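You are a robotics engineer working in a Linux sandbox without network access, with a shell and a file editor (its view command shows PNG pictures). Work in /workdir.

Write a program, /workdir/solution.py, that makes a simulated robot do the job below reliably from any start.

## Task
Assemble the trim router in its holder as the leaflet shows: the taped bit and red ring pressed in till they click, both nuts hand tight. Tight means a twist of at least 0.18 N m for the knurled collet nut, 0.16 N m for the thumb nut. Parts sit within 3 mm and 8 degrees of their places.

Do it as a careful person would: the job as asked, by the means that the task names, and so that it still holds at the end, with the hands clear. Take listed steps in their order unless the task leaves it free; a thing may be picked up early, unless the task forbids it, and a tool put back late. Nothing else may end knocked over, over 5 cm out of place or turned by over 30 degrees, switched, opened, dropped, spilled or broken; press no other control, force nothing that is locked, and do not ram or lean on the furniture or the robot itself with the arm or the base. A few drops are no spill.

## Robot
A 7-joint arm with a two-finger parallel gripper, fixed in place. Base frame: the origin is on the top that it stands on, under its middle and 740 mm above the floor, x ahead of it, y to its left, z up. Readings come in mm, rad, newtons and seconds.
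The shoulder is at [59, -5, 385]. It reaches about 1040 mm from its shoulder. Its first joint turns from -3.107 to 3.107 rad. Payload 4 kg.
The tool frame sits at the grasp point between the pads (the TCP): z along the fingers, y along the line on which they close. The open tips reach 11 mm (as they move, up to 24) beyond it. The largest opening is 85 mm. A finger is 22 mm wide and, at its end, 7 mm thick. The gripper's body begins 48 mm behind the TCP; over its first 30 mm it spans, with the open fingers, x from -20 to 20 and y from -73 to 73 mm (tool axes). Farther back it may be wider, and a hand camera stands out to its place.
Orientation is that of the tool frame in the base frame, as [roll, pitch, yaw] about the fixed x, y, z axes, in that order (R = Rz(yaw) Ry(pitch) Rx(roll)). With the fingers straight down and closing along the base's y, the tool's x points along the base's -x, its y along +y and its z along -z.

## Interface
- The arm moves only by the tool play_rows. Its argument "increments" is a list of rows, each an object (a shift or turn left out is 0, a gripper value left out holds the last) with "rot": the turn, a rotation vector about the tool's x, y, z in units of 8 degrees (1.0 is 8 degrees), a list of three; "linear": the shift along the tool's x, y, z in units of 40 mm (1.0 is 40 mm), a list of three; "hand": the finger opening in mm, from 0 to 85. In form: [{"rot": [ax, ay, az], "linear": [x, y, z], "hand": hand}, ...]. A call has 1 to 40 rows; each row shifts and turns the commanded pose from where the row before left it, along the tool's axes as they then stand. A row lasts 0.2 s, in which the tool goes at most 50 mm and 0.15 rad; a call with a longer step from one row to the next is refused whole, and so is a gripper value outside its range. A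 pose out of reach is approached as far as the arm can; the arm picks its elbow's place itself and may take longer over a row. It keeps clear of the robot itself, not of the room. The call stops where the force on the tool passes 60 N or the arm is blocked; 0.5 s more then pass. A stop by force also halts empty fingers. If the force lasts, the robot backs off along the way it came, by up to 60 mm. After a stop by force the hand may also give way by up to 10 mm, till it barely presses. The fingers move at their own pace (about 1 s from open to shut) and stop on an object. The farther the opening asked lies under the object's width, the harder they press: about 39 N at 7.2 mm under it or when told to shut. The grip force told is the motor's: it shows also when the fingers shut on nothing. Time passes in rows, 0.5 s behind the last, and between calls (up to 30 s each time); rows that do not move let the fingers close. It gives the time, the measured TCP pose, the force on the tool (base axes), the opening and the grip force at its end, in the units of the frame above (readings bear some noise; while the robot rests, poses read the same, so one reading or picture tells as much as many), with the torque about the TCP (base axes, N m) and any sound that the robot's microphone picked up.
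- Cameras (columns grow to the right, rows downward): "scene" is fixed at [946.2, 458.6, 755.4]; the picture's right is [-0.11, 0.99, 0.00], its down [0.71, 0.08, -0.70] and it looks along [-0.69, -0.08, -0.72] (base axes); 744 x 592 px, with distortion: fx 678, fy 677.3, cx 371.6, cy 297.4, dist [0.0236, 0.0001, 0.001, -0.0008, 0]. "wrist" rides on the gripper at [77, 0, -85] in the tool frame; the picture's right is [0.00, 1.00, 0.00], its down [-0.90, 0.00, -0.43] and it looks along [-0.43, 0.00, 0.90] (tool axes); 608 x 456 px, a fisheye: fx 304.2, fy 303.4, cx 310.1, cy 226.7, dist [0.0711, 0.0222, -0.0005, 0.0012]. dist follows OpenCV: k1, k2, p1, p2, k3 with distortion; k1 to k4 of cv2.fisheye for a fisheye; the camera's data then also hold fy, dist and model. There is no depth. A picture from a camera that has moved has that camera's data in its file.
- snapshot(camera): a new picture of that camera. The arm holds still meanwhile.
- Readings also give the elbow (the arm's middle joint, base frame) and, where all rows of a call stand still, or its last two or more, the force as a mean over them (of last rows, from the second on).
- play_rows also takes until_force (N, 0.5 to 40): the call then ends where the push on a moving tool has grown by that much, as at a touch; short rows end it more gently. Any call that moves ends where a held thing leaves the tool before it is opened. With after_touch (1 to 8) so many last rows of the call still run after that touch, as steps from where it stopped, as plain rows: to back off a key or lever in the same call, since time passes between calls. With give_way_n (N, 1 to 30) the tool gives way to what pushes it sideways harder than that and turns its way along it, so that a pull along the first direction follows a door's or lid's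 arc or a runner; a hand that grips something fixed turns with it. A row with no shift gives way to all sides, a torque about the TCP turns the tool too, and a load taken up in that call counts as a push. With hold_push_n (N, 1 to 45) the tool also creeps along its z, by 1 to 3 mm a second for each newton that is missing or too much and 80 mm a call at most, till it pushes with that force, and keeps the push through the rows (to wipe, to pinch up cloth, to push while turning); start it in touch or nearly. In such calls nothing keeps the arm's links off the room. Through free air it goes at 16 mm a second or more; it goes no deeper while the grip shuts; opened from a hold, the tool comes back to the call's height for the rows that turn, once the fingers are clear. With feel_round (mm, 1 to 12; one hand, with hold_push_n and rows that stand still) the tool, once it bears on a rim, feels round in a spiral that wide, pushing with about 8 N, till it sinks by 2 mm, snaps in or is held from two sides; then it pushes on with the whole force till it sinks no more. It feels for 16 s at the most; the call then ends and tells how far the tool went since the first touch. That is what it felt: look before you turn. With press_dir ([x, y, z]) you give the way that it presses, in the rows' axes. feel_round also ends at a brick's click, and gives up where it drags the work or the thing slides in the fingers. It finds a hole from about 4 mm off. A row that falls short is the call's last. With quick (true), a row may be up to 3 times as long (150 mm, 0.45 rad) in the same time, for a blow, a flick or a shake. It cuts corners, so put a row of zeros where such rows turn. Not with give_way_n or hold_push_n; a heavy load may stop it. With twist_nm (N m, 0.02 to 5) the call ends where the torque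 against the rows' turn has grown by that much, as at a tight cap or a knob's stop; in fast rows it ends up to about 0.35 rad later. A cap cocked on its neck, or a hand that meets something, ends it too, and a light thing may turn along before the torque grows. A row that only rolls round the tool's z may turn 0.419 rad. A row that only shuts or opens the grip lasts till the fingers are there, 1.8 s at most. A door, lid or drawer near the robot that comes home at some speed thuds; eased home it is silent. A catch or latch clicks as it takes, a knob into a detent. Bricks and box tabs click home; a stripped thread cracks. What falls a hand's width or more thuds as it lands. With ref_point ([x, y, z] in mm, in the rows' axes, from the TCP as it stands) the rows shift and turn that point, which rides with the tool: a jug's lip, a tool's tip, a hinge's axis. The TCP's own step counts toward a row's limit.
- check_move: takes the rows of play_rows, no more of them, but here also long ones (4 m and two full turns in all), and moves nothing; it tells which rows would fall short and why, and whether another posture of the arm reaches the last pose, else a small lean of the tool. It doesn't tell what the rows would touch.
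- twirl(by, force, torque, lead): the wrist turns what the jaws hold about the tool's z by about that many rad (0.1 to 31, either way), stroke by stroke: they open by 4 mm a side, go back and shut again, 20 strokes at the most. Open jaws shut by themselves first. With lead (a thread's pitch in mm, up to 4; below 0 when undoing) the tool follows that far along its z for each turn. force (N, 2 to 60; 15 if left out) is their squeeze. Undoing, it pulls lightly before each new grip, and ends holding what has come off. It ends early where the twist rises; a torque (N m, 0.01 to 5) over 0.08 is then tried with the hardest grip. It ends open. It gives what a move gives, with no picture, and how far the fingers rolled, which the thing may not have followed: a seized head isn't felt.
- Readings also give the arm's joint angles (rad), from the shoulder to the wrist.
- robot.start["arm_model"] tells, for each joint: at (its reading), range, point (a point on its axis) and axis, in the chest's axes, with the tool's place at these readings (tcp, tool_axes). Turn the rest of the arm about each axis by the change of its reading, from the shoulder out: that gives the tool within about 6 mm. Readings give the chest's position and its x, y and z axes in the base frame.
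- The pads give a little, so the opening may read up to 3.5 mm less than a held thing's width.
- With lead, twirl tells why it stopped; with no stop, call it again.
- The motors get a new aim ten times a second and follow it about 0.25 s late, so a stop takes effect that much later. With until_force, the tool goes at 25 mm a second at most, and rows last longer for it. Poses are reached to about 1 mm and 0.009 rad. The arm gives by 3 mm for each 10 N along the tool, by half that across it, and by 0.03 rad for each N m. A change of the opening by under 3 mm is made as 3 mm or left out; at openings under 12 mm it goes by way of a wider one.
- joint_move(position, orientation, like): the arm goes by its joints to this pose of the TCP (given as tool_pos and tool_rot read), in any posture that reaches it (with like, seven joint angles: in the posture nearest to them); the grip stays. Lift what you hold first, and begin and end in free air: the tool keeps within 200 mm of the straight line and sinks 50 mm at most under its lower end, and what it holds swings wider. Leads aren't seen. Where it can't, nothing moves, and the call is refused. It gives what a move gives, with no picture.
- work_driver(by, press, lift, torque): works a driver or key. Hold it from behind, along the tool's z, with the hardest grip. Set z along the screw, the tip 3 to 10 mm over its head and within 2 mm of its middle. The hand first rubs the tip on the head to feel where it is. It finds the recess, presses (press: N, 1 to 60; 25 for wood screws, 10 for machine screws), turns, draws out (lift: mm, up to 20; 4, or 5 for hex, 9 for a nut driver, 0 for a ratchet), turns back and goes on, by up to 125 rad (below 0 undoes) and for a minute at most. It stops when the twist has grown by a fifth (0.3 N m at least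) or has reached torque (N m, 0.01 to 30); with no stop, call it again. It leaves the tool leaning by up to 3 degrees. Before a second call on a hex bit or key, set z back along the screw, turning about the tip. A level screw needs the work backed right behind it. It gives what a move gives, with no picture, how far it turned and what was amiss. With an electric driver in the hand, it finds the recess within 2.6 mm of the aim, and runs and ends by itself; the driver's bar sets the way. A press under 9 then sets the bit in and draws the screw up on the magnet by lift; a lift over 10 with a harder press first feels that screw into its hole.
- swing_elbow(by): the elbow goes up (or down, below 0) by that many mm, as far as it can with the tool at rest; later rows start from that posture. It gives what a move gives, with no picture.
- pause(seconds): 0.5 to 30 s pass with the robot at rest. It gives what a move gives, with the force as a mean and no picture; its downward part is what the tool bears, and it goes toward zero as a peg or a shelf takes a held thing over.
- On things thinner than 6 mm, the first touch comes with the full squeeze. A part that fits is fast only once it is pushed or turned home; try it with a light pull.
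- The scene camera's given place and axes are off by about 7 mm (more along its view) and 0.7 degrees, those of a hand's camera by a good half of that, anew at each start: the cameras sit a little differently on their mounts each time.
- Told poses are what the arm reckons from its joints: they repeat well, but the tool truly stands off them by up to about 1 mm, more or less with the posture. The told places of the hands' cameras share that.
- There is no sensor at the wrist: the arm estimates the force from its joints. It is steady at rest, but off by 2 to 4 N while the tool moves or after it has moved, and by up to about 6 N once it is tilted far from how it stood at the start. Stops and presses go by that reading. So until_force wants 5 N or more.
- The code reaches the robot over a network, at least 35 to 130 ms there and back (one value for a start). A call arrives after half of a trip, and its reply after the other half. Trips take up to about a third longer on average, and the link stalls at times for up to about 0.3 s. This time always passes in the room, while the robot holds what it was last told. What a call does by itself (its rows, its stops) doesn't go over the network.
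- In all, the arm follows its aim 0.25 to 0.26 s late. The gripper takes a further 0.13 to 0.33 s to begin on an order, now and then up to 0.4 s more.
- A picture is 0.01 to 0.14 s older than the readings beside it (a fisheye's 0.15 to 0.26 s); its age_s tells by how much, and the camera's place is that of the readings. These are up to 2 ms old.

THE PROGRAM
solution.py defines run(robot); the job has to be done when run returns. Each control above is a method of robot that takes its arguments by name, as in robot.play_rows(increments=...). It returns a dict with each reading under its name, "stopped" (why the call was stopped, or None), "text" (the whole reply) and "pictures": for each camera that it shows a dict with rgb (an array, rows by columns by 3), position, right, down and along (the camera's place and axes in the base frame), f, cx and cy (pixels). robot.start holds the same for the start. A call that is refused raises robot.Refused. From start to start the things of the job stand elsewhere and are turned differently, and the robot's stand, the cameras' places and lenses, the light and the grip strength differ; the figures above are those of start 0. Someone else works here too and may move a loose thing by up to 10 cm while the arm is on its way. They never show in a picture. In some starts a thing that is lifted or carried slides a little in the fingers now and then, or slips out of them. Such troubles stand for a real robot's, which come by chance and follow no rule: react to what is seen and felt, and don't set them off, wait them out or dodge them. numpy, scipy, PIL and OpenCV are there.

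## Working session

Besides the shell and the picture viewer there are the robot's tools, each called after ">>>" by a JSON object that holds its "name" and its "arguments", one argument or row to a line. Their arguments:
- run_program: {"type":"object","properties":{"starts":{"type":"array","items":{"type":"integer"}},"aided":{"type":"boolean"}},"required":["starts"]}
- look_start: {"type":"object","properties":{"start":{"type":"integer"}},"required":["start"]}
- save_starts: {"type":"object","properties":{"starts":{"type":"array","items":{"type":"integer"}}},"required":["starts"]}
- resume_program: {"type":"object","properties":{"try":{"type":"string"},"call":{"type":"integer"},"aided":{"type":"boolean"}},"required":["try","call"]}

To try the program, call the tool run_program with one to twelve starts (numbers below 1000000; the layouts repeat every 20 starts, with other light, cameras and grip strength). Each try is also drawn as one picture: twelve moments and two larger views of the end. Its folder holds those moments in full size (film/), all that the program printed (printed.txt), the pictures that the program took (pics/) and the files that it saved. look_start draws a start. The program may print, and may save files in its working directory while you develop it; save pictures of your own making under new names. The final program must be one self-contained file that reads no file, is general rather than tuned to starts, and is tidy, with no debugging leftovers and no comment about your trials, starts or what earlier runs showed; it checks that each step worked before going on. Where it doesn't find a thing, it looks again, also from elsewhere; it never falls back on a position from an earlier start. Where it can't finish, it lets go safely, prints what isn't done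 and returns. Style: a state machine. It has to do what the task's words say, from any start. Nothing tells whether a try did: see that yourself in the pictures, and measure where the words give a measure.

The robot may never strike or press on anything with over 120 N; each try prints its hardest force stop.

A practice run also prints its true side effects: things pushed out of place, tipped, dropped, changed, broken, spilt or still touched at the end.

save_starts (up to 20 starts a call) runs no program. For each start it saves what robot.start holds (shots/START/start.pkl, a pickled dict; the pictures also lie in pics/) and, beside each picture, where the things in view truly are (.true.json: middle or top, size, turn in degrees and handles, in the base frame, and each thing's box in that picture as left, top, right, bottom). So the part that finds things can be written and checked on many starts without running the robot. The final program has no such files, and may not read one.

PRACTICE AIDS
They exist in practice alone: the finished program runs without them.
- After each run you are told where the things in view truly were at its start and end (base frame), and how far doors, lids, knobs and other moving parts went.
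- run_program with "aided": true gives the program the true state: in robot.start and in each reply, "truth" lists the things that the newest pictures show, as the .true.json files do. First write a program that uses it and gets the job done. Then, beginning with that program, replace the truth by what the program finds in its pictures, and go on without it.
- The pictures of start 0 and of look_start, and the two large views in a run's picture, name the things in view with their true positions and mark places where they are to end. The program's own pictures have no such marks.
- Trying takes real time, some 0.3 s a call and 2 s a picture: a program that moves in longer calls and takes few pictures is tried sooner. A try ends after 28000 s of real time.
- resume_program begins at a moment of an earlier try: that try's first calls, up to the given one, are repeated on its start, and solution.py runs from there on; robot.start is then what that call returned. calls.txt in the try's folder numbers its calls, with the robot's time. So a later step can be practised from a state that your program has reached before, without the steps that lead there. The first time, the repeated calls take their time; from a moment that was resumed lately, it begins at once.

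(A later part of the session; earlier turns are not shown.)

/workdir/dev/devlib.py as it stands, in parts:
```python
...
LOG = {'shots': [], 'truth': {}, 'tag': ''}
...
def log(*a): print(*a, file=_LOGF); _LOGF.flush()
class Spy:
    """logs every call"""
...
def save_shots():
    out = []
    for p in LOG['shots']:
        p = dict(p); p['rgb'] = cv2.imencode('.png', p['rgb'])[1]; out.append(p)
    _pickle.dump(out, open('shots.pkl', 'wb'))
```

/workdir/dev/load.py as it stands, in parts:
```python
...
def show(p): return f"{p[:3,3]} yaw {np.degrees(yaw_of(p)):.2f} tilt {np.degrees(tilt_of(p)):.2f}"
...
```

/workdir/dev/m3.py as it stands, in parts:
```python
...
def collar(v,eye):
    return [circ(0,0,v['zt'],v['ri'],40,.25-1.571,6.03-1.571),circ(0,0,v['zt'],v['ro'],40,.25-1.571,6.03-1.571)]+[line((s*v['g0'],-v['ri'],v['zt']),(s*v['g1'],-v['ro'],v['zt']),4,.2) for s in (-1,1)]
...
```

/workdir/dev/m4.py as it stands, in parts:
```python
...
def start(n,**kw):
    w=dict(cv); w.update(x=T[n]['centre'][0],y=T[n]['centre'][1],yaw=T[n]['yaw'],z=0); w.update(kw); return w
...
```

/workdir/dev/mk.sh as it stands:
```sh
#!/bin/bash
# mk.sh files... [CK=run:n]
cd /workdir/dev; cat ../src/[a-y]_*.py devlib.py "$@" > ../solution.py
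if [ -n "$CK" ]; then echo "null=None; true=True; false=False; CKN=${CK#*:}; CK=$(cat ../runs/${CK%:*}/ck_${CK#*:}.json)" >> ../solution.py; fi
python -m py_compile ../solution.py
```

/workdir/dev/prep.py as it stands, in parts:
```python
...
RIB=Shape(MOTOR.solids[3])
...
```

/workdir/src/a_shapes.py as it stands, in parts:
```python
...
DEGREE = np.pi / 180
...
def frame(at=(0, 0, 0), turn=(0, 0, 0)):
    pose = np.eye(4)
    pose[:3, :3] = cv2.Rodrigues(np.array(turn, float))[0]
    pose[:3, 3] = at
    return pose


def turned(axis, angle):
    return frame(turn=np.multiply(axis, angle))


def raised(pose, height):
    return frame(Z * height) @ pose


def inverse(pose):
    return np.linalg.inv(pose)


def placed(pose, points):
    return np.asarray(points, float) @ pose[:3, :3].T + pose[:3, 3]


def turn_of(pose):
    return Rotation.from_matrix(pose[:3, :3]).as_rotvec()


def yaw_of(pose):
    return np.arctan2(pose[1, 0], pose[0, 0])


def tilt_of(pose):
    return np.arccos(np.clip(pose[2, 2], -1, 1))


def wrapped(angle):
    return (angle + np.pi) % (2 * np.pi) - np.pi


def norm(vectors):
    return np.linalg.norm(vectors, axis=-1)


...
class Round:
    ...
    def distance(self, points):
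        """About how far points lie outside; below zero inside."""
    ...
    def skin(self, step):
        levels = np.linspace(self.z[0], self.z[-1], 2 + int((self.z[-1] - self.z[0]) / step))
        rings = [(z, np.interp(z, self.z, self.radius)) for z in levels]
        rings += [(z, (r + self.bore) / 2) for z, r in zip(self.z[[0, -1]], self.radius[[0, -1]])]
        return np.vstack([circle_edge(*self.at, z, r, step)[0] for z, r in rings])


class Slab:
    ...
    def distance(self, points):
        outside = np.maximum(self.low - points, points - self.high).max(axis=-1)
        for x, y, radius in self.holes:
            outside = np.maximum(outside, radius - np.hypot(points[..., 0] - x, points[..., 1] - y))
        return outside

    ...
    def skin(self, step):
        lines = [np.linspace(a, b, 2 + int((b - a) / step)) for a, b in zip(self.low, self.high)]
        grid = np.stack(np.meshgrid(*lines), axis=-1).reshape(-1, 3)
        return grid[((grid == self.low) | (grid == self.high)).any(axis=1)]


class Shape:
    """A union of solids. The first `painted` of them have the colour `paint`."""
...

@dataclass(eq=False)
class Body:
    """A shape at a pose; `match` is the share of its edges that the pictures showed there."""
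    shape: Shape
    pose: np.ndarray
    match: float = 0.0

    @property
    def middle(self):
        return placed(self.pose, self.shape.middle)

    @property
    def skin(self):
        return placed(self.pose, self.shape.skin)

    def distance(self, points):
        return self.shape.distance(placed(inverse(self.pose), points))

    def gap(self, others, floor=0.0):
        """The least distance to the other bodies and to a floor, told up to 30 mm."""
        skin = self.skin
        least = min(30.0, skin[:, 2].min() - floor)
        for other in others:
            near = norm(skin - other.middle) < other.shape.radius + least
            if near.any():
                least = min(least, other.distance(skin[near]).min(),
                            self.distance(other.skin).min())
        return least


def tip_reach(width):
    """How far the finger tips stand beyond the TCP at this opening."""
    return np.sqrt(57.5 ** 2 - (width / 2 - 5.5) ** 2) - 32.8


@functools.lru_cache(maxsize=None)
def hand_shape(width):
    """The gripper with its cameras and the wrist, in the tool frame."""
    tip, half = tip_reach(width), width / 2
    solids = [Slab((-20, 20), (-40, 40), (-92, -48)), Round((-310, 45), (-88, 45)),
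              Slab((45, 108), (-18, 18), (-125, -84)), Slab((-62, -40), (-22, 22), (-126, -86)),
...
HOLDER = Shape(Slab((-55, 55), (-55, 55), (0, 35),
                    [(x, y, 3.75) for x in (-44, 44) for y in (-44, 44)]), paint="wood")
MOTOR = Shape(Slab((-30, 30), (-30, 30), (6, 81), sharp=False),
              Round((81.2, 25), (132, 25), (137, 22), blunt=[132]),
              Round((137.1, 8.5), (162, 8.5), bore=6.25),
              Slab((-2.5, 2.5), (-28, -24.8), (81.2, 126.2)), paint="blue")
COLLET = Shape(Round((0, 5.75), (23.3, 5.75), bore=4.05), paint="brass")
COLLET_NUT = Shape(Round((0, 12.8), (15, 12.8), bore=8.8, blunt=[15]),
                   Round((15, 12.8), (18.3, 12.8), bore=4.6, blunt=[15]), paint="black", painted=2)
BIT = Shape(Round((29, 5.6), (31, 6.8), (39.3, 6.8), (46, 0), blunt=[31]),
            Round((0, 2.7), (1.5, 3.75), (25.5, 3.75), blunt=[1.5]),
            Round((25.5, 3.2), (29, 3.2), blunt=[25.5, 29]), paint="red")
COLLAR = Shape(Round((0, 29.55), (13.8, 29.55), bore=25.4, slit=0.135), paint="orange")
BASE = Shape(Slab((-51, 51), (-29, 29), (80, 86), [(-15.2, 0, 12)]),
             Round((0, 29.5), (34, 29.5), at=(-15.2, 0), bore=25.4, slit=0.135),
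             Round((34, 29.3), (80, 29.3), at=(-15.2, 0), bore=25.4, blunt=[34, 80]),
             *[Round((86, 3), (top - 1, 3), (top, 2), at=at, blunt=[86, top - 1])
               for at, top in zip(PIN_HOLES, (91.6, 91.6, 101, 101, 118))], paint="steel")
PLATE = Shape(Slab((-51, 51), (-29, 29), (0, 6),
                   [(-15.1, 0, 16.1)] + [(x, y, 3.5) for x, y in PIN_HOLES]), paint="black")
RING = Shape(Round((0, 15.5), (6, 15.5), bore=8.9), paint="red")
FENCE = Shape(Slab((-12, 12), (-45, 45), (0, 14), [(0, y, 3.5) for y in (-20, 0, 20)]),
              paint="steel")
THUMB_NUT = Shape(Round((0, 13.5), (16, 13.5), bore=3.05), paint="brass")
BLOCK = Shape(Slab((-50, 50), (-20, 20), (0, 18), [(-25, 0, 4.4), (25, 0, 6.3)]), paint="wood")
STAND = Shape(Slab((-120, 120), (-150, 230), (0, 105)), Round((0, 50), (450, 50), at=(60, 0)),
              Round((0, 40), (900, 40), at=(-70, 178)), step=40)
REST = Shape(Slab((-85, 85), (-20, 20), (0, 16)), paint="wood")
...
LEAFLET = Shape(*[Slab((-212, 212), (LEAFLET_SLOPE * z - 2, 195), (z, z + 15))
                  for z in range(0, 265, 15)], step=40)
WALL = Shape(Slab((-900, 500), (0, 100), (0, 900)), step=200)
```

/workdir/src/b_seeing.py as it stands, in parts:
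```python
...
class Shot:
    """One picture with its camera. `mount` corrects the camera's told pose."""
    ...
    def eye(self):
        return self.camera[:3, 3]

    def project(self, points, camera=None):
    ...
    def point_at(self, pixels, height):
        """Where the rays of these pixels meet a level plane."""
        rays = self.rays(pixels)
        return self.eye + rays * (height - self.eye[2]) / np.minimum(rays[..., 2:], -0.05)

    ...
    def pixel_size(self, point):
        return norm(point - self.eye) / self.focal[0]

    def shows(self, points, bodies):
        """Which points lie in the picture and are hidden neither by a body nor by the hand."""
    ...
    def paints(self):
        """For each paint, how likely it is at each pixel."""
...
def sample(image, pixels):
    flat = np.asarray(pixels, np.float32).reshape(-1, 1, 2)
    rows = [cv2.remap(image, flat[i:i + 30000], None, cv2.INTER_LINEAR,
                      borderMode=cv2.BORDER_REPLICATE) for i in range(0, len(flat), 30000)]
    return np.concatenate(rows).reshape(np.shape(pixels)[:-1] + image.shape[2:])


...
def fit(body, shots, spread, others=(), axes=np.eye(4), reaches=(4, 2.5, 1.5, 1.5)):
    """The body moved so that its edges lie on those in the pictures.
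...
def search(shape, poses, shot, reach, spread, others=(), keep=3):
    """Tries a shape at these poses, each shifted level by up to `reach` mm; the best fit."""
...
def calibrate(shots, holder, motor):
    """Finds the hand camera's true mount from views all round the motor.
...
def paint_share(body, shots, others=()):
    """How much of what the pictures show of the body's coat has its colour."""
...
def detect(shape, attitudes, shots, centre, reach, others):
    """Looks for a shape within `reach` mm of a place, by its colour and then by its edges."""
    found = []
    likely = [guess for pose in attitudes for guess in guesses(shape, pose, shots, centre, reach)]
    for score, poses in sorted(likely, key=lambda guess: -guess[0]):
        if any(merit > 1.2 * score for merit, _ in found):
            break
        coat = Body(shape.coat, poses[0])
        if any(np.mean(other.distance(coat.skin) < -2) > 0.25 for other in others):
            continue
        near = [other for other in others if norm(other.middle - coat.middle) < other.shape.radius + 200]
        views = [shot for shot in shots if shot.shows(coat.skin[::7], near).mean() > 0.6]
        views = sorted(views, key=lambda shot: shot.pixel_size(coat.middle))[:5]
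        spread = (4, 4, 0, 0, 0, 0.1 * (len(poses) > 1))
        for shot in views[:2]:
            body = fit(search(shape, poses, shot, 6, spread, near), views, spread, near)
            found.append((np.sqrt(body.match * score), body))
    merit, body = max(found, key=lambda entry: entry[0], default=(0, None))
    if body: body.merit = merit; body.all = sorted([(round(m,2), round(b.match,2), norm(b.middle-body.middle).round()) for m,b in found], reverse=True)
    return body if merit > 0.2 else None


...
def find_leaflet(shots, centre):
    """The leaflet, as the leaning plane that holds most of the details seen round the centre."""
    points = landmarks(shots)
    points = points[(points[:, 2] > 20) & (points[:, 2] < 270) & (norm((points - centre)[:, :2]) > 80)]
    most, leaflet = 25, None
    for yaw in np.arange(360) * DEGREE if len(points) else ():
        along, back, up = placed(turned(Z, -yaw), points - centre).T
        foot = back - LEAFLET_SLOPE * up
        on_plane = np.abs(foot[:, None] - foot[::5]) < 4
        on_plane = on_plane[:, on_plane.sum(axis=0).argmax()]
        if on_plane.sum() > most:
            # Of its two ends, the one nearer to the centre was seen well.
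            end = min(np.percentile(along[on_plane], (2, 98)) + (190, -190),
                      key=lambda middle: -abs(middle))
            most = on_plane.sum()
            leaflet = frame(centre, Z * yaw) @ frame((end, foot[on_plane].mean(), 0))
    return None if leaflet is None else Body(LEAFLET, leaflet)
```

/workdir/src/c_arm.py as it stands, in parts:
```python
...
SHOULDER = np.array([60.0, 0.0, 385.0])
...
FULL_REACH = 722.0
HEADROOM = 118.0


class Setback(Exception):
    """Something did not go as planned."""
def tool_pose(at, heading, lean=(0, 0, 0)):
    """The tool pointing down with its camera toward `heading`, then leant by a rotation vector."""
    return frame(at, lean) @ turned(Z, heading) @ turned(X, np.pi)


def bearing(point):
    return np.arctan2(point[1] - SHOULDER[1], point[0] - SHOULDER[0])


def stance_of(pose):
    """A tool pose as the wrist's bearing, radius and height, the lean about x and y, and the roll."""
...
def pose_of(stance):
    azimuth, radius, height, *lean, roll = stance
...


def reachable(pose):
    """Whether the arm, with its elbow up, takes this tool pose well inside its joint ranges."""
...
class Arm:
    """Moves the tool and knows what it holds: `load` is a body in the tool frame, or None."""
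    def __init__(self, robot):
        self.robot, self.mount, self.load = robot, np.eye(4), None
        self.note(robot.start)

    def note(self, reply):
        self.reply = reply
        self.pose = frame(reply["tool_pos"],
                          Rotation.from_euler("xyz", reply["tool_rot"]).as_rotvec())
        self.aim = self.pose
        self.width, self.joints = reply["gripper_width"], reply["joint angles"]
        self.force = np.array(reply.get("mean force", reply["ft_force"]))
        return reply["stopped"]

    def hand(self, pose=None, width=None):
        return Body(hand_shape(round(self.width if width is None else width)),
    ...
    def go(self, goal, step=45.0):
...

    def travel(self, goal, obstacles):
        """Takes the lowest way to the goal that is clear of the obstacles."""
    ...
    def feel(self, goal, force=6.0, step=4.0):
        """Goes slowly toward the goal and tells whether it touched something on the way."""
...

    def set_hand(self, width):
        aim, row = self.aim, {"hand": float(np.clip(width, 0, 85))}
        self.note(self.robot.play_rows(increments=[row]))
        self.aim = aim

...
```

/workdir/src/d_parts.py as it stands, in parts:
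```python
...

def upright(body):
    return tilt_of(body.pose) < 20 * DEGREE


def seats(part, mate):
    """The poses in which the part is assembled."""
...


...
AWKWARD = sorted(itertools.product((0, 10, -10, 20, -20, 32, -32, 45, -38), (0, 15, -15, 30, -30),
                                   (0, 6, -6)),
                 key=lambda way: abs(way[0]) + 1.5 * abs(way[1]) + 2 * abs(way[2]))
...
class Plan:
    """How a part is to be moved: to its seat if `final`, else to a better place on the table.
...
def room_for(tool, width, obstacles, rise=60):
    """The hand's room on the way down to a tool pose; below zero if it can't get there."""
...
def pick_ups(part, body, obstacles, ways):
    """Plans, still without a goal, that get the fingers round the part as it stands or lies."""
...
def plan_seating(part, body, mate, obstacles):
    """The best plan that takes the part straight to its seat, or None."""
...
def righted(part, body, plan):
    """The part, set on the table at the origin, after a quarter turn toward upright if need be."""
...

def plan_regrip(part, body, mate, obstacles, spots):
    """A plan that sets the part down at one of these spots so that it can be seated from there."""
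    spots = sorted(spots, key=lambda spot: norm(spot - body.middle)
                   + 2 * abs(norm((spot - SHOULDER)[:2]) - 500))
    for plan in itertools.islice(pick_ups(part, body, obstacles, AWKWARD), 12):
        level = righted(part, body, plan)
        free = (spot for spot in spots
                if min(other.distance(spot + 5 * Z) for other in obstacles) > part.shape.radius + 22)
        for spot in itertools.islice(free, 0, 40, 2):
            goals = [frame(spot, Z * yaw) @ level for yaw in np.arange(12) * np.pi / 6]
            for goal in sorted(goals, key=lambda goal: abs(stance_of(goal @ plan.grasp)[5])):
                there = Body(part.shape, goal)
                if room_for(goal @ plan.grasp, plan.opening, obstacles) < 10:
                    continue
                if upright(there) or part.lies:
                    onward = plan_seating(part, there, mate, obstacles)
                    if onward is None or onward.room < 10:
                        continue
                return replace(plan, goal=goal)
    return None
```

```bash
cd /workdir && python - <<'E'
s=open('src/b_seeing.py').read()
s=s.replace('''    if body: body.merit = merit; body.all = sorted([(round(m,2), round(b.match,2), norm(b.middle-body.middle).round()) for m,b in found], reverse=True)
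    return body if merit > 0.2 else None''','''    return body if merit > 0.38 else None''')
s=s.replace('''        if on_plane.sum() > most:
            # Of its two ends, the one nearer to the centre was seen well.
            end = min(np.percentile(along[on_plane], (2, 98)) + (190, -190),
                      key=lambda middle: -abs(middle))
            most = on_plane.sum()
            leaflet = frame(centre, Z * yaw) @ frame((end, foot[on_plane].mean(), 0))
''','''        on_plane &= np.abs(along - np.median(along[on_plane])) < 210
        if on_plane.sum() > most:
            # Of its two ends, the one nearer to the centre was seen well.
            middle = max(np.percentile(along[on_plane], (3, 97)) + (194, -194), key=abs)
            most = on_plane.sum()
            leaflet = frame(centre, Z * yaw) @ frame((middle, foot[on_plane].mean(), 0))
''')
s+='''

def find_holder(shots):
    """The holder, found under the motor's blue housing, or None."""
    best, holder = 1.0, None
    for shot in shots:
        red, _, blue = np.moveaxis(shot.rgb / np.median(shot.rgb, axis=(0, 1)), 2, 0)
        mask = ((blue - red) / (blue + red + 0.1) > 0.3).astype(np.uint8)
        mask = cv2.morphologyEx(mask, cv2.MORPH_CLOSE, np.ones((5, 5), np.uint8))
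        _, _, sizes, middles = cv2.connectedComponentsWithStats(mask)
        for size, middle in zip(sizes[1:, cv2.CC_STAT_AREA], middles[1:]):
            at = shot.point_at(middle, 65)
            if 150 < size * shot.pixel_size(at) ** 2 < 9000 and norm(at[:2]) < 900:
                poses = [frame(at * (1, 1, 0), Z * yaw) for yaw in np.arange(9) * np.pi / 18]
                body = search(HOLDER, poses, shot, 35, (30, 30, 0, 0, 0, 0.2), [Body(MOTOR, poses[0])])
                score = body.match + search(MOTOR, [body.pose], shot, 8, (10, 10, 0, 0, 0, 0)).match
                if score > best:
                    best, holder = score, body
    return holder


def turned_to_slit(collar, shots):
    """The collar turned so that its slit lies where its rim shows least colour."""
    yaws = np.arange(180) * np.pi / 90
    rim = placed(collar.pose, np.c_[27.5 * np.sin(yaws), -27.5 * np.cos(yaws), 0 * yaws + 12])
    colour = sum(sample(shot.paints[collar.shape.paint], shot.project(rim)) for shot in shots)
    smooth = sum(np.roll(colour, shift) for shift in range(-3, 4))
    return Body(collar.shape, collar.pose @ turned(Z, yaws[smooth.argmin()]), collar.match)
'''
open('src/b_seeing.py','w').write(s)

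s=open('src/a_shapes.py').read()
s=s.replace('COLLET = Shape(','RIB = Shape(MOTOR.solids[3])\nCOLLET = Shape(')
open('src/a_shapes.py','w').write(s)

s=open('src/c_arm.py').read()
s=s.replace('''        self.robot, self.mount, self.load = robot, np.eye(4), None
''','''        self.robot, self.mount, self.load, self.clicks = robot, np.eye(4), None, 0
''').replace('''        return reply["stopped"]

    def hand(''','''        self.clicks += any(sound in str(reply.get("heard")) for sound in ("snap", "click"))
        return reply["stopped"]

    def grips(self, width):
        return self.reply["finger_force"] > 8 and abs(self.width - width) < 3.5

    def hand(''')
open('src/c_arm.py','w').write(s)

s=open('src/d_parts.py').read()
i=s.index('@dataclass(eq=False)\nclass Part'); j=s.index('def upright(')
s=s[:i]+'''@dataclass(eq=False)
class Part:
    """A part to be fitted.

    It belongs at `seat` in the frame of its `mate`. Counted from there, it first meets the mate
    at the height `entry` and has gone in far enough to be let go at the height `inside`.
    The pads take it across `width` at `pinch`, and their tips go `bite` mm lower.
    `sides` is the number of turns in which it fits, 0 for a round part.
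    A part that clicks is pressed with the fingers `press` mm apart; a nut is tight at `twist`.
    """
    name: str
    shape: Shape
    mate: str
    seat: tuple
    entry: float
    inside: float
    width: float
    pinch: tuple
    bite: float
    sides: int = 0
    grips: tuple = tuple(np.arange(24) * np.pi / 12)
    lies: bool = False
    press: float = None
    twist: float = None


LENGTHWISE, CROSSWISE = (0, np.pi), (np.pi / 2, -np.pi / 2)
STEPS = (
    Part("collet", COLLET, "motor", (0, 0, 144), 18, 9, 11.5, (0, 0, 19), 4.5),
    Part("collet nut", COLLET_NUT, "motor", (0, 0, 152), 15, 6.5, 25.6, (0, 0, 10), 7.5, twist=0.18),
    Part("bit", BIT, "motor", (0, 0, 144), 26.5, 15, 13.6, (0, 0, 35), 5.5, lies=True, press=0),
    Part("collar", COLLAR, "motor", (0, 0, 81.2), 56, 41, 59.1, (0, 0, 11), 3, 1),
    Part("base", BASE, "motor", (15.2, 0, 95), 42, 2.5, 58, (-8, 0, 83), 6, 1, LENGTHWISE),
    Part("sole plate", PLATE, "base", (0, 0, 86), 32, 2.5, 58, (0, 0, 3), 2, 1, LENGTHWISE),
    Part("ring", RING, "sole plate", (-15.1, 0, 0), 6, 7.5, 31, (0, 0, 3), 2.1, press=18),
    Part("fence", FENCE, "base", (38, 0, 92), 26, 2.5, 24, (0, 0, 7), 5, 2, CROSSWISE),
    Part("thumb nut", THUMB_NUT, "base", (38, 0, 106), 12, 8.5, 27, (0, 0, 8), 5.5, twist=0.16),
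)

# The loose things, the easiest to tell first, with the ways they rest: as laid out, then toppled.
STANDING, ON_REST = np.eye(4), frame(16 * Z)
LOOSE = {
    "base": (BASE, [STANDING]),
    "collar": (COLLAR, [STANDING]),
    "sole plate": (PLATE, [ON_REST, STANDING]),
    "ring": (RING, [ON_REST, STANDING]),
    "block": (BLOCK, [STANDING]),
    "fence": (FENCE, [STANDING]),
    "thumb nut": (THUMB_NUT, [STANDING, frame(13.5 * Z, Y * np.pi / 2)]),
    "collet nut": (COLLET_NUT, [STANDING, frame(12.8 * Z, Y * np.pi / 2), frame(18.3 * Z, Y * np.pi)]),
    "bit": (BIT, [frame(3.8 * Z, Y * 84.3 * DEGREE)]),
    "collet": (COLLET, [STANDING, frame(5.75 * Z, Y * np.pi / 2)]),
}


'''+s[j:]
s=s.replace('''def plan_regrip(part, body, mate, obstacles, spots):
    """A plan that sets the part down at one of these spots so that it can be seated from there."""
    spots = sorted(spots, key=lambda spot: norm(spot - body.middle)
                   + 2 * abs(norm((spot - SHOULDER)[:2]) - 500))
    for plan in itertools.islice(pick_ups(part, body, obstacles, AWKWARD), 12):
        level = righted(part, body, plan)
        free = (spot for spot in spots
                if min(other.distance(spot + 5 * Z) for other in obstacles) > part.shape.radius + 22)
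        for spot in itertools.islice(free, 0, 40, 2):
            goals = [frame(spot, Z * yaw) @ level for yaw in np.arange(12) * np.pi / 6]
            for goal in sorted(goals, key=lambda goal: abs(stance_of(goal @ plan.grasp)[5])):
                there = Body(part.shape, goal)
                if room_for(goal @ plan.grasp, plan.opening, obstacles) < 10:
                    continue
                if upright(there) or part.lies:
                    onward = plan_seating(part, there, mate, obstacles)
                    if onward is None or onward.room < 10:
                        continue
                return replace(plan, goal=goal)
    return None
''','''def plan_set_down(part, body, plan, mate, obstacles, spots):
    """The plan completed by a spot on the table from which the part can be seated, or None."""
    level = righted(part, body, plan)
    spots = sorted(spots, key=lambda spot: norm((spot - body.middle)[:2])
                   + 2 * abs(norm((spot - SHOULDER)[:2]) - 500))
    free = (spot for spot in spots
            if min(other.distance(spot + 5 * Z) for other in obstacles) > part.shape.radius + 22)
    for spot in itertools.islice(free, 0, 60, 3):
        goals = [frame(spot, Z * yaw) @ level for yaw in np.arange(12) * np.pi / 6]
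        for goal in sorted(goals, key=lambda goal: abs(stance_of(goal @ plan.grasp)[5])):
            there = Body(part.shape, goal)
            if room_for(goal @ plan.grasp, plan.opening, obstacles) < 10:
                continue
            if upright(there) or part.lies:
                onward = plan_seating(part, there, mate, obstacles)
                if onward is None or onward.room < 10:
                    continue
            return replace(plan, goal=goal, final=False)
    return None


def plan_move(part, body, mate, obstacles, spots):
    """A plan for the part's next move: to its seat if it can be, else to where it is regripped."""
    plan = plan_seating(part, body, mate, obstacles)
    pick_up = itertools.islice(pick_ups(part, body, obstacles, AWKWARD), 12)
    while plan is None and (first := next(pick_up, None)):
        plan = plan_set_down(part, body, first, mate, obstacles, spots)
    if plan is None:
        raise Setback("the fingers can't get at it")
    return plan
''')
open('src/d_parts.py','w').write(s)
E
cat > src/e_bench.py <<'E'


# ------------------------------------------------------------------------ bench

class Bench:
    """What stands where, as the cameras have shown it. `fitted` names what the router holds."""

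    def __init__(self, arm):
        self.arm = arm
        self.things = {"stand": Body(STAND, np.eye(4))}
        self.fitted = ["motor"]
        self.spots = []

    def but(self, *names):
        return [body for name, body in self.things.items() if name not in names]

    @property
    def axis(self):
        return self.things["motor"].pose[:3, 3]

    @property
    def top(self):
        return max(self.things[name].skin[:, 2].max() for name in self.fitted)

    def view(self, point, distance, offset, through=(), facing=None):
        """A picture of a point from `distance` mm behind it, with the TCP `offset` mm aside.

        The things named in `through` may stand in the line of sight.
        """
        arm, azimuth, options = self.arm, bearing(point), []
        outward = np.array([np.sin(azimuth), -np.cos(azimuth), 0])
        for lean, roll, farther in itertools.product((0, 15, -15, 30, -30, 42), range(-150, 151, 15),
                                                     (0, 40, 90, 150)):
            pose = tool_pose(point, azimuth + roll * DEGREE, outward * lean * DEGREE)
            if facing is None:
                swing = abs(roll * DEGREE - arm.joints[6]) + 0.3 * abs(roll * DEGREE)
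            else:
                swing = 2 * abs(wrapped(azimuth + roll * DEGREE - facing))
            options.append((swing + abs(lean) / 8 + farther / 12,
                            pose @ frame((offset, 0, -distance - farther))))
        for _, pose in sorted(options, key=lambda option: option[0]):
            sight = np.linspace(point, placed(pose, CAMERA), 40)[4:]
            if (reachable(pose) and arm.gap(pose, self.but()) > 14
                    and all(body.distance(sight).min() > 5 for body in self.but(*through))):
                arm.travel(pose, self.but())
                return arm.shot()
        raise Setback("there is no place to look from")

    def looks_for_holder(self):
        """Pictures to look for the holder in: those at hand, then with the hand turned on the spot."""
        arm = self.arm
        yield [Shot(picture) for picture in arm.robot.start["pictures"].values()]
        here = stance_of(arm.pose)
        for roll, lean in itertools.product((0, 1.2, 2.4, -1.2, -2.4), (0, 25 * DEGREE)):
            heading = here[0] + roll
            stance = np.r_[here[:3], -lean * np.sin(heading), lean * np.cos(heading), roll]
            if reachable(pose_of(stance)) and arm.gap(pose_of(stance), self.but()) > 20:
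                arm.travel(pose_of(stance), self.but())
                yield [arm.shot(), Shot(arm.robot.snapshot(camera="scene")["pictures"]["scene"])]

    def place_motor(self, holder):
        self.things.update(holder=holder, motor=Body(MOTOR, holder.pose))

    def circle(self):
        """Pictures from all round the motor: six from high up, then four from close by."""
        arm, shots, sure = self.arm, [], False
        side = DEGREE * np.copysign(1, arm.joints[6])
        stations = [(roll, 110, 300) for roll in (140, 85, 30, -30, -85, -140)]
        stations += [(-100, -76, 215), (-30, 25, 205), (40, -76, 215), (110, 25, 205)]
        for roll, offset, height in stations:
            heading = bearing(self.axis) + side * roll
            at = self.axis + offset * np.array([np.cos(heading), np.sin(heading), 0]) + height * Z
            pose = tool_pose(at, bearing(at) + side * roll)
            if arm.gap(pose, self.but()) > 15 and (sure or offset > 100):
                arm.travel(pose, self.but())
                shots.append(arm.shot())
                if not sure and (sure := find_holder(shots[-1:])):
                    self.place_motor(sure)
        if not sure:
            raise Setback("the motor is not where it seemed to be")
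        return shots

    def survey(self):
        """Finds the motor, sets the hand camera right by it, and finds all the rest."""
        holder = next(filter(None, map(find_holder, self.looks_for_holder())), None)
        if holder is None:
            raise Setback("the motor is not to be seen")
        self.place_motor(holder)
        shots = self.circle()
        holder, motor = self.things["holder"], self.things["motor"]
        mount = calibrate(shots, holder, motor)
        if min(holder.match, motor.match) < 0.45:
            raise Setback("the pictures of the motor don't agree")
        self.arm.mount = mount
        ribs = [fit(Body(RIB, motor.pose @ turned(Z, i * np.pi / 2)), shots, (1, 1, 0, 0, 0, 0),
                    [Body(Shape(*MOTOR.solids[:3]), motor.pose)]) for i in range(4)]
        quarters = np.argmax([rib.match for rib in ribs])
        self.things["motor"] = fit(Body(MOTOR, motor.pose @ turned(Z, quarters * np.pi / 2)), shots,
                                   (1, 1, 0, 0, 0, 0.03))
        if leaflet := find_leaflet(shots, self.axis):
            self.things["leaflet"] = leaflet
        for name, (shape, attitudes) in LOOSE.items():
            if body := detect(shape, attitudes[:1], shots, self.axis, 500, self.but(name)):
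                self.things[name] = body
        for name in LOOSE.keys() - self.things.keys():
            self.look_for(name, self.axis, needed=name != "block")
        self.add_rest(shots)
        self.mark_out()

    def add_rest(self, shots):
        """Finds the rest, which lies lengthwise under the sole plate."""
        plate = self.things["sole plate"]
        if plate.pose[2, 3] > 10:
            self.things["rest"] = max(
                (fit(Body(REST, plate.pose @ frame((shift, 0, -16))), shots[:6], (3, 1, 0, 0, 0, 0),
                     self.but("rest")) for shift in range(-36, 37, 6)), key=lambda rest: rest.match)

    def mark_out(self):
        """Takes the table to be no larger than what stands on it, with a wall right behind."""
        standing = self.but("stand", "wall", "leaflet")
        hull = cv2.convexHull(np.vstack([body.skin[:, :2] for body in standing]).astype(np.float32))
        grid = self.axis[:2] + np.array(list(itertools.product(range(-500, 500, 25), repeat=2)))
        self.spots = [np.r_[spot, 0] for spot in grid if cv2.pointPolygonTest(hull, spot, True) > 20]
        if leaflet := self.things.get("leaflet"):
            sides = [self.things["holder"].pose @ turned(Z, i * np.pi / 2) for i in range(4)]
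            axes = max(sides, key=lambda side: side[:3, 1] @ leaflet.pose[:3, 1])
            back = max(placed(inverse(axes), body.skin)[:, 1].max() for body in [leaflet, *standing])
            self.things["wall"] = Body(WALL, axes @ frame(back * Y))

    def look_for(self, name, place, needed=True):
        """Finds a loose thing anew from high up: round this place first, then all over the bench."""
        self.things.pop(name, None)
        shape, attitudes = LOOSE[name]
        around = [self.axis + placed(turned(Z, bearing(self.axis) + i * np.pi / 3), 230 * X)
                  for i in range(6)]
        for centre in [place * (1, 1, 0), *sorted(around, key=lambda other: norm(other - place))]:
            try:
                shots = [self.view(centre, 250, offset, self.things, bearing(centre) + roll)
                         for roll, offset in ((-1.4, 20), (0, -60), (1.4, 20))]
            except Setback:
                continue
            if body := detect(shape, attitudes, shots, centre, 280, self.but()):
                self.things[name] = body
                return
        if needed:
            raise Setback(f"the {name} is not to be seen")

    def keep_track(self, shot, but):
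        """Finds the loose things again that this picture misses in their places; True if any."""
        missed = []
        for name in (LOOSE.keys() & self.things.keys()) - {*self.fitted, but}:
            body, others = self.things[name], self.but(name)
            coat = Body(body.shape.coat, body.pose)
            if (shot.pixel_size(body.middle) < 1.1 and shot.shows(coat.skin[::5], others).mean() > 0.8
                    and paint_share(body, [shot], others) < 0.15):
                missed.append(name)
        for name in missed:
            self.look_for(name, self.things[name].middle, needed=False)
        return bool(missed)

    def measure(self, part):
        """A close picture of a loose part, which is found in it; None if it isn't there."""
        body = self.things[part.name]
        shot = self.view(placed(body.pose, part.pinch), 100 if part.shape is BASE else 85, -65,
                         [part.name])
        others = self.but(part.name)
        attitude = frame(-body.pose[:3, 3] * (1, 1, 0)) @ body.pose
        body = detect(part.shape, [attitude], [shot], body.middle, part.shape.radius + 45, others)
        if body is None:
            return None
        if part.shape is COLLAR:
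            body = turned_to_slit(body, [shot])
        self.things[part.name] = fit(body, [shot], resting_spread(part, body), others)
        return shot


def resting_spread(part, body):
    """How a part that rests on something may differ from its estimate."""
    return 4, 4, 0.4, 0, 0, 0.1 * bool(part.sides or not upright(body))
E
cat > src/f_job.py <<'E'


# ---------------------------------------------------------------- state machine

SETBACKS_PER_STEP = 8
TWIST_MARGIN = 0.16
PRESS_LIMIT = 48.0


class State(enum.Enum):
    SURVEY = "survey"
    FIND = "find"
    PICK = "pick"
    SET_DOWN = "set_down"
    CARRY = "carry"
    SEAT = "seat"
    INSPECT = "inspect"
    PRESS = "press"
    TIGHTEN = "tighten"
    RECOVER = "recover"
    FINISH = "finish"


class Job:
    """The state machine. Each state is a method that returns the next state."""

    def __init__(self, robot):
        self.robot, self.arm = robot, Arm(robot)
        self.bench = Bench(self.arm)
        self.todo = list(STEPS)
        self.plan = self.close_up = None
        self.fastened, self.setbacks = False, 0

    @property
    def part(self):
        return self.todo[0]

    @property
    def mate(self):
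        return self.bench.things[self.part.mate]

    def run(self):
        state = State.SURVEY
        while state is not None:
            try:
                state = getattr(self, state.value)()
            except (Setback, self.robot.Refused) as trouble:
                print(f"{self.part.name}, {state.value}: {trouble}")
                self.setbacks += 1
                state = State.RECOVER if self.setbacks <= SETBACKS_PER_STEP else State.FINISH

    def tool_for(self, height):
        """The tool's pose that holds the part this high above the plan's goal."""
        return raised(self.plan.goal, height) @ inverse(self.arm.load.pose)

    def height(self):
        return self.arm.held().middle[2] - placed(self.plan.goal, self.part.shape.middle)[2]

    def let_go(self, pose):
        """Opens the fingers, leaving the part at this pose, and lifts them off it."""
        arm = self.arm
        body = self.bench.things[self.part.name] = Body(self.part.shape, pose)
        arm.load = None
        arm.set_hand(self.plan.opening)
        self.lift(max(body.skin[:, 2].max(), self.bench.top * self.plan.final))

    def lift(self, level):
        """Raises the empty hand well above a level and opens it wide."""
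        arm = self.arm
        arm.go(raised(arm.aim, max(0, level + 22 - arm.hand().skin[:, 2].min())))
        arm.set_hand(85)

    def check_grip(self):
        """Measures how the part lies in the fingers; returns the picture."""
        arm = self.arm
        shot, expected = arm.shot(), arm.held()
        held = fit(expected, [shot], (1.5, 0.3, 0.3, 0, 0.02, 0), axes=arm.pose)
        self.slid = (held, expected)
        return shot

    # The states

    def survey(self):
        self.arm.set_hand(85)
        self.bench.survey()
        return State.FIND

    def find(self):
        part, bench = self.part, self.bench
        if part.name not in bench.things:
            bench.look_for(part.name, bench.axis)
        self.close_up = bench.measure(part)
        if self.close_up is None:
            bench.look_for(part.name, bench.things[part.name].middle)
            raise Setback("it was not in its place")
        if bench.keep_track(self.close_up, part.name):
            raise Setback("things round it were moved")
        body = bench.things[part.name]
        obstacles = bench.but(part.name, *["rest"] * bool(body.skin[:, 2].min() > 10))
        self.plan = plan_move(part, body, self.mate, obstacles, bench.spots)
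        return State.PICK

    def pick(self):
        arm, part, plan, bench = self.arm, self.part, self.plan, self.bench
        body, others = bench.things[part.name], bench.but(part.name)
        sunk = body.skin[:, 2].max() - arm.hand(body.pose @ plan.approach, plan.opening).skin[:, 2].min()
        for opening in (85, plan.opening):
            if arm.hand(hover := raised(body.pose @ plan.approach, sunk + 22), opening).gap(others) > 3:
                break
        if opening < 85:
            arm.set_hand(opening)
        arm.travel(hover, bench.but())
        shots = [self.close_up, arm.shot()]
        again = fit(body, shots[1:], resting_spread(part, body), others)
        if again.match < 0.3 or norm(again.middle - body.middle) > 2.5:
            raise Setback("it has moved")
        body = bench.things[part.name] = fit(body, shots, resting_spread(part, body), others)
        tool = body.pose @ plan.approach
        arm.set_hand(plan.opening)
        arm.go(raised(tool, sunk + 5))
        if arm.feel(raised(tool, 3)) or arm.feel(tool):
            if arm.pose[2, 3] - tool[2, 3] > 2.5:
                raise Setback("the fingers met something on the way down")
            arm.go(raised(arm.pose, 0.8))
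        arm.set_hand(part.width - 9)
        if not arm.grips(part.width):
            raise Setback("the fingers missed it")
        local = inverse(arm.pose) @ tool @ inverse(plan.grasp)
        local[1, 3] -= placed(local, part.pinch)[1]
        arm.load = Body(part.shape, local)
        del bench.things[part.name]
        arm.go(raised(arm.pose, 35), 20)
        self.check_grip()
        return State.CARRY if plan.final else State.SET_DOWN

    def set_down(self):
        arm = self.arm
        arm.travel(self.tool_for(30), self.bench.but())
        self.check_grip()
        arm.go(self.tool_for(8))
        arm.feel(self.tool_for(-4), step=2)
        self.let_go(self.plan.goal)
        return State.FIND

    def carry(self):
        arm, bench = self.arm, self.bench
        above = bench.top + 20 - self.plan.goal[2, 3]
        arm.travel(self.tool_for(above), bench.but())
        self.check_grip()
        arm.go(self.tool_for(self.part.entry + 7))
        return State.SEAT

    def seat(self):
        arm, part, plan = self.arm, self.part, self.plan
        shot = self.check_grip()
        self.over = shot
        goal, lowest = plan.goal, part.inside - 4.5
        pivot = frame(self.bench.axis)
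        for i in range(16):
            aside = 0.6 * np.sqrt(i) * np.array([np.cos(2.4 * i), np.sin(2.4 * i), 0])
            swing = bool(part.sides) * (0, 1.5, -1.5)[i % 3] * DEGREE
            plan.goal = frame(aside) @ pivot @ turned(Z, swing) @ inverse(pivot) @ goal
            arm.go(self.tool_for(min(self.height(), part.entry) + 3))
            arm.feel(self.tool_for(lowest), step=2)
            if self.height() < part.inside:
                self.fastened = False
                self.let_go(raised(goal, 0))
                return State.INSPECT
        raise Setback("it does not go in")

    def inspect(self):
        part, bench = self.part, self.bench
        things, router = bench.things, [*bench.fitted, part.name]
        point = bench.axis + Z * max(bench.top, things[part.name].skin[:, 2].max())
        shots = [bench.view(point, 40, 35, router, yaw_of(things["motor"].pose) - np.pi / 2),
                 bench.view(point, 50, -50, router)]
        for name in dict.fromkeys([part.mate, *(step.mate for step in self.todo[1:2])]):
            if name != part.name:
                things[name] = fit(things[name], shots, (1, 1, 0, 0, 0, 0.03), bench.but(name))
        seat = min(seats(part, self.mate),
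                   key=lambda pose: norm(turn_of(inverse(pose) @ things[part.name].pose)))
        spread = (1, 1, 2, 0.03, 0.03, 0.03 * bool(part.sides))
        body = max((fit(Body(part.shape, raised(seat, height)), shots, spread, bench.but(part.name))
                    for height in np.arange(0, part.entry + 3, 2.5)), key=lambda body: body.match)
        things[part.name] = body
        miss = body.middle - placed(seat, part.shape.middle)
        askew = norm(turn_of(inverse(seat) @ body.pose))
        self.report = (miss, askew, body.match)
        if body.match < 0.35 or norm(miss[:2]) > 2 or askew > 6 * DEGREE:
            raise Setback("it does not sit in its place")
        if part.press is not None and not self.fastened and miss[2] < min(part.inside, part.entry - 2):
            return State.PRESS
        if part.twist and not self.fastened and miss[2] < part.inside:
            return State.TIGHTEN
        if abs(miss[2]) > 1.6:
            raise Setback("it is not home")
        bench.fitted.append(self.todo.pop(0).name)
        self.setbacks = 0
        return State.FIND if self.todo else State.FINISH

    def over_part(self, tips, width, roll):
        """Brings the tool down the part's axis till its tips are at this height; that pose."""
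        arm, bench = self.arm, self.bench
        at = np.r_[bench.things[self.part.name].middle[:2], tips + tip_reach(width)]
        tool = tool_pose(at, bearing(at) + roll)
        top = max(bench.top, bench.things[self.part.name].skin[:, 2].max())
        arm.travel(raised(tool, top + 22 - tips), bench.but())
        arm.set_hand(width)
        arm.go(raised(tool, max(0, bench.things[self.part.name].skin[:, 2].max() + 4 - tips)))
        return tool

    def press(self):
        arm, part = self.arm, self.part
        tool = self.over_part(self.bench.things[part.name].skin[:, 2].max(), part.press, 0)
        clicks = arm.clicks
        arm.feel(raised(tool, -part.inside - 4), step=2)
        push = arm.aim
        for _ in range(20):
            if arm.clicks > clicks or arm.force[2] > PRESS_LIMIT:
                break
            arm.push(2.2)
        self.fastened = arm.clicks > clicks or arm.force[2] > PRESS_LIMIT
        arm.back_off(push)
        self.lift(self.bench.top + 10)
        return State.INSPECT

    def tighten(self):
        arm, part = self.arm, self.part
        tips = placed(self.bench.things[part.name].pose, part.pinch)[2] - part.bite + 1
        if arm.feel(self.over_part(tips, part.width + 14, 1.0)):
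            raise Setback("the fingers don't get round it")
        stops = 0
        for _ in range(9):
            stopped = arm.note(self.robot.twirl(by=12, force=15, torque=part.twist + TWIST_MARGIN,
                                                lead=1.0))
            stops = stops + 1 if "torque" in (stopped or "") else 0
            if stops == 2:
                self.fastened = True
                break
        self.lift(self.bench.things[part.name].skin[:, 2].max())
        return State.INSPECT

    def recover(self):
        arm, part, bench = self.arm, self.part, self.bench
        if not bench.spots:
            return State.SURVEY
        if arm.load and arm.grips(part.width):
            raise Setback("still holding")
        if arm.load:
            place, arm.load = arm.held().middle, None
            self.lift(arm.pose[2, 3])
            bench.look_for(part.name, place)
        else:
            arm.set_hand(max(arm.width, self.plan.opening if self.plan else 0))
            self.lift(arm.pose[2, 3])
        return State.FIND

    def finish(self):
        arm = self.arm
        arm.go(raised(arm.pose, 60))
        if self.todo:
            print("Not done:", ", ".join(part.name for part in self.todo))
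        else:
            print("The router is assembled.")
        return None


def run(robot):
    Job(robot).run()
E
python - <<'E'
s=open('/workdir/src/c_arm.py').read()
s=s.replace('HEADROOM = 118.0\n','HEADROOM = 118.0\nCAMERA = (77, 0, -85)\n')
s=s.replace('''    def set_hand(self, width):''','''    def push(self, depth):
        """Sets the commanded pose deeper along the tool; the arm's give turns that into force."""
        aim = self.aim @ frame(Z * depth)
        stopped = self.note(self.robot.play_rows(increments=[{"linear": [0, 0, depth / 40]}, {}]))
        if not stopped:
            self.aim = aim

    def back_off(self, pose):
        self.go(raised(pose, 5), 8)

    def set_hand(self, width):''')
open('/workdir/src/c_arm.py','w').write(s)
E
cat > dev/w1.py <<'E'
NAMES = {'collet': 'brass collet', 'collet nut': 'knurled collet nut', 'bit': 'taped groove bit', 'collar': 'depth collar', 'base': 'trimmer base', 'sole plate': 'sole plate', 'ring': 'insert ring', 'fence': 'edge fence', 'thumb nut': 'thumb nut', 'motor': 'trimmer motor', 'block': 'shank block', 'rest': 'ribbed rest', 'leaflet': 'leaflet'}
SHAPES = dict([('block', BLOCK), ('rest', REST), ('leaflet', LEAFLET), ('wall', WALL), ('stand', STAND), ('motor', MOTOR), ('holder', HOLDER)] + [(p.name, p.shape) for p in STEPS])
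def tr(name):
    t = LOG['truth'].get(NAMES[name]); return t and f"T[{t['centre']} y{t['yaw']:.0f} t{t['tilt']}]"
_print = print
def print(*a): log('!!', *a); PRINTED.append(' '.join(map(str, a)))
PRINTED = []
class DevJob(Job):
    def dump(s):
        import json
        b = s.bench; p = s.plan
        d = {'mount': s.arm.mount.tolist(), 'fitted': list(b.fitted), 'b': {k: x.pose.tolist() for k, x in b.things.items()}, 'load': s.arm.load and s.arm.load.pose.tolist(),
             'spots': [x.tolist() for x in b.spots], 'fastened': bool(s.fastened), 'p': p and [p.approach.tolist(), p.grasp.tolist(), float(p.opening), float(p.room), p.goal.tolist(), p.final]}
        return d
    def restore(s, d):
        b = s.bench; s.arm.mount = np.array(d['mount']); b.fitted = d['fitted']; s.todo = list(STEPS[len(b.fitted) - 1:]); s.fastened = d['fastened']
        b.things = {k: Body(SHAPES[k], np.array(p)) for k, p in d['b'].items()}; b.spots = [np.array(x) for x in d['spots']]
        if d['load']: s.arm.load = Body(s.part.shape, np.array(d['load']))
        if d['p']: s.plan = Plan(*[np.array(x) if isinstance(x, list) else x for x in d['p']])
    def check_grip(s, *a, **k):
        before = s.arm.load.pose.copy(); n = len(LOG['shots'])
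        out = super().check_grip(*a, **k)
        LOG['shots'][n].update(load=before, part=s.part.name, mount=s.arm.mount, after=s.arm.load.pose.copy())
        held, expected = s.slid; t = LOG['truth'].get(NAMES[s.part.name]); R = s.arm.pose[:3, :3]
        log(f"= grip {n} shift", (held.middle - expected.middle) @ R, f"pitch {np.degrees(turn_of(held.pose @ inverse(expected.pose)) @ R[:, 1]):.1f} m {held.match:.2f}", *(['true', ((np.array(t['centre']) - expected.middle) @ R).round(1), 't', t['tilt'], round(np.degrees(tilt_of(expected.pose)))] if t else []))
        return out
def _wrap(state):
    def call(s):
        import json
        name = s.part.name if s.todo else ''; LOG['tag'] = f"{name} {state.value}"
        d = s.dump(); d['state'] = state.value; json.dump(d, open(f'ck_{s.robot.n}.json', 'w'))
        log(f"> {LOG['tag']} @{s.robot.n}"); n0 = s.robot.n
        out = getattr(Job, state.value)(s)
        if state is State.SURVEY: log('= mount', s.arm.mount[:3, 3], 'motor', show(s.bench.things['motor'].pose), tr('motor'), 'missing', set(SHAPES) - set(s.bench.things))
        if state is State.FIND and s.plan:
            b = s.bench.things[name]; log('= found', b.middle, f"m {b.match:.2f}", tr(name), f"final {s.plan.final} room {s.plan.room:.0f} lean {180 - np.degrees(tilt_of(b.pose @ s.plan.approach)):.0f}")
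        if state is State.INSPECT: log('= miss', s.report[0], f"askew {np.degrees(s.report[1]):.1f} m {s.report[2]:.2f}", tr(name))
        if state is State.SEAT: log('= seat calls', s.robot.n - n0)
        return out
    return call
for _s in State: setattr(DevJob, _s.value, _wrap(_s))
def run(robot):
    import traceback
    j = DevJob(Spy(robot))
    try:
        if 'CK' in globals():
            j.restore(CK); j.robot.n = CKN; first = State(CK['state'] if CK['state'] != 'pick' else 'find')
            j.survey = lambda: first
        j.run()
    except Exception: log(traceback.format_exc()); PRINTED.append('CRASH')
    finally: save_shots(); _print(' | '.join(PRINTED)[-400:])
E
cd dev; ./mk.sh w1.py
cat > sm.sh <<'E'
#!/bin/bash
# summary of states
cd /workdir; for d in $(ls -d runs/$1*/); do echo "## $d"; grep -v '^  #' ${d}log.txt | tr '\n' ' ' | sed 's/ > \([a-z ]* find\)/\n\1/g; s/  */ /g; s/\[ /[/g; s/, /,/g' | cut -c1-${W:-900}; echo; done
E
chmod +x sm.sh
```

```text
(no output)
```

>>> {"name": "run_program", "arguments": {
  "starts": [0,3],
  "aided": true
}}

```text
start 0: the program crashed; ended at 0 s after 0 calls; force stops 0; side effects: none; picture: runs/017_start0/film.png
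truly, at the start (base frame, mm): brass collet middle [145.0, 387.0, 12.0], turned -104.0 degrees; depth collar middle [185.0, 333.0, 7.0], turned -114.0 degrees; trimmer base middle [412.0, 620.0, 59.0], turned 113.0 degrees; sole plate middle [519.0, 473.0, 19.0], turned 70.0 degrees; edge fence middle [196.0, 574.0, 7.0], turned 88.0 degrees; knurled collet nut middle [287.0, 345.0, 9.0], turned 101.0 degrees; taped groove bit middle [348.0, 398.0, 6.0], turned 99.0 degrees; insert ring middle [550.0, 557.0, 19.0], turned 70.0 degrees; thumb nut middle [389.0, 501.0, 8.0], turned -175.0 degrees; shank block middle [216.0, 251.0, 9.0], turned 45.0 degrees; trimmer motor middle [272.0, 463.0, 84.0], turned 45.0 degrees
truly, at the end (base frame, mm): brass collet middle [145.0, 387.0, 12.0], turned -104.0 degrees; depth collar middle [185.0, 333.0, 7.0], turned -114.0 degrees; trimmer base middle [412.0, 620.0, 59.0], turned 113.0 degrees; sole plate middle [519.0, 473.0, 19.0], turned 70.0 degrees; edge fence middle [196.0, 574.0, 7.0], turned 88.0 degrees; knurled collet nut middle [287.0, 345.0, 9.0], turned 101.0 degrees; taped groove bit middle [348.0, 398.0, 6.0], turned 99.0 degrees; insert ring middle [550.0, 557.0, 19.0], turned 70.0 degrees; thumb nut middle [389.0, 501.0, 8.0], turned -175.0 degrees; shank block middle [216.0, 251.0, 9.0], turned 45.0 degrees; trimmer motor middle [272.0, 463.0, 84.0], turned 45.0 degrees

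Traceback (most recent call last):
  File "solution.py", line 1620, in run
    j.run()
    ~~~~~^^
  File "solution.py", line 1305, in run
    state = getattr(self, state.value)()
  File "solution.py", line 1603, in call
    log(f"> {LOG['tag']} @{s.robot.n}"); n0 = s.robot.n
    ~~~^^^^^^^^^^^^^^^^^^^^^^^^^^^^^^^^
  File "solution.py", line 1537, in log
    def log(*a): print(*a, file=_LOGF); _LOGF.flush()
                 ~~~~~^^^^^^^^^^^^^^^^
TypeError: print() got an unexpected keyword argument 'file'

During handling of the above exception, another exception occurred:

Traceback (most recent call last):
  File "solution.py", line 1621, in run
    except Exception: log(traceback.format_exc()); PRINTED.append('CRASH')
                      ~~~^^^^^^^^^^^^^^^^^^^^^^^^
  File "solution.py", line 1537, in log
    def log(*a): print(*a, file=_LOGF); _LOGF.flush()
                 ~~~~~^^^^^^^^^^^^^^^^
TypeError: print() got an unexpected keyword argument 'file'

start 3: the program crashed; ended at 0 s after 0 calls; force stops 0; side effects: none; picture: runs/017_start3/film.png
truly, at the start (base frame, mm): brass collet middle [315.0, 200.0, 12.0], turned 0.0 degrees; depth collar middle [257.0, 350.0, 7.0], turned 98.0 degrees; trimmer base middle [432.0, 359.0, 59.0], turned -62.0 degrees; sole plate middle [574.0, 520.0, 19.0], turned 20.0 degrees; edge fence middle [430.0, 710.0, 7.0], turned -59.0 degrees; knurled collet nut middle [241.0, 512.0, 9.0], turned -42.0 degrees; taped groove bit middle [453.0, 454.0, 6.0], turned -163.0 degrees; insert ring middle [658.0, 551.0, 19.0], turned 20.0 degrees; thumb nut middle [476.0, 561.0, 8.0], turned -42.0 degrees; shank block middle [286.0, 251.0, 9.0], turned 45.0 degrees; trimmer motor middle [343.0, 463.0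, 84.0], turned 45.0 degrees
truly, at the end (base frame, mm): brass collet middle [315.0, 200.0, 12.0], turned 0.0 degrees; depth collar middle [257.0, 350.0, 7.0], turned 98.0 degrees; trimmer base middle [432.0, 359.0, 59.0], turned -62.0 degrees; sole plate middle [574.0, 520.0, 19.0], turned 20.0 degrees; edge fence middle [430.0, 710.0, 7.0], turned -59.0 degrees; knurled collet nut middle [241.0, 512.0, 9.0], turned -42.0 degrees; taped groove bit middle [453.0, 454.0, 6.0], turned -163.0 degrees; insert ring middle [658.0, 551.0, 19.0], turned 20.0 degrees; thumb nut middle [476.0, 561.0, 8.0], turned -42.0 degrees; shank block middle [286.0, 251.0, 9.0], turned 45.0 degrees; trimmer motor middle [343.0, 463.0, 84.0], turned 45.0 degrees

Traceback (most recent call last):
  File "solution.py", line 1620, in run
    j.run()
    ~~~~~^^
  File "solution.py", line 1305, in run
    state = getattr(self, state.value)()
  File "solution.py", line 1603, in call
    log(f"> {LOG['tag']} @{s.robot.n}"); n0 = s.robot.n
    ~~~^^^^^^^^^^^^^^^^^^^^^^^^^^^^^^^^
  File "solution.py", line 1537, in log
    def log(*a): print(*a, file=_LOGF); _LOGF.flush()
                 ~~~~~^^^^^^^^^^^^^^^^
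TypeError: print() got an unexpected keyword argument 'file'

During handling of the above exception, another exception occurred:

Traceback (most recent call last):
  File "solution.py", line 1621, in run
    except Exception: log(traceback.format_exc()); PRINTED.append('CRASH')
                      ~~~^^^^^^^^^^^^^^^^^^^^^^^^
  File "solution.py", line 1537, in log
    def log(*a): print(*a, file=_LOGF); _LOGF.flush()
                 ~~~~~^^^^^^^^^^^^^^^^
TypeError: print() got an unexpected keyword argument 'file'
```

```bash
cd /workdir/dev && sed -i 's/^def log(\*a): print(/_print = print\ndef log(*a): _print(/' devlib.py && sed -i '/^_print = print$/d' w1.py && ./mk.sh w1.py && python -m pyflakes ../solution.py 2>/dev/null | head; wc -l ../src/*
```

```text
  267 ../src/a_shapes.py
  434 ../src/b_seeing.py
  177 ../src/c_arm.py
  202 ../src/d_parts.py
  179 ../src/e_bench.py
  269 ../src/f_job.py
 1528 total
```

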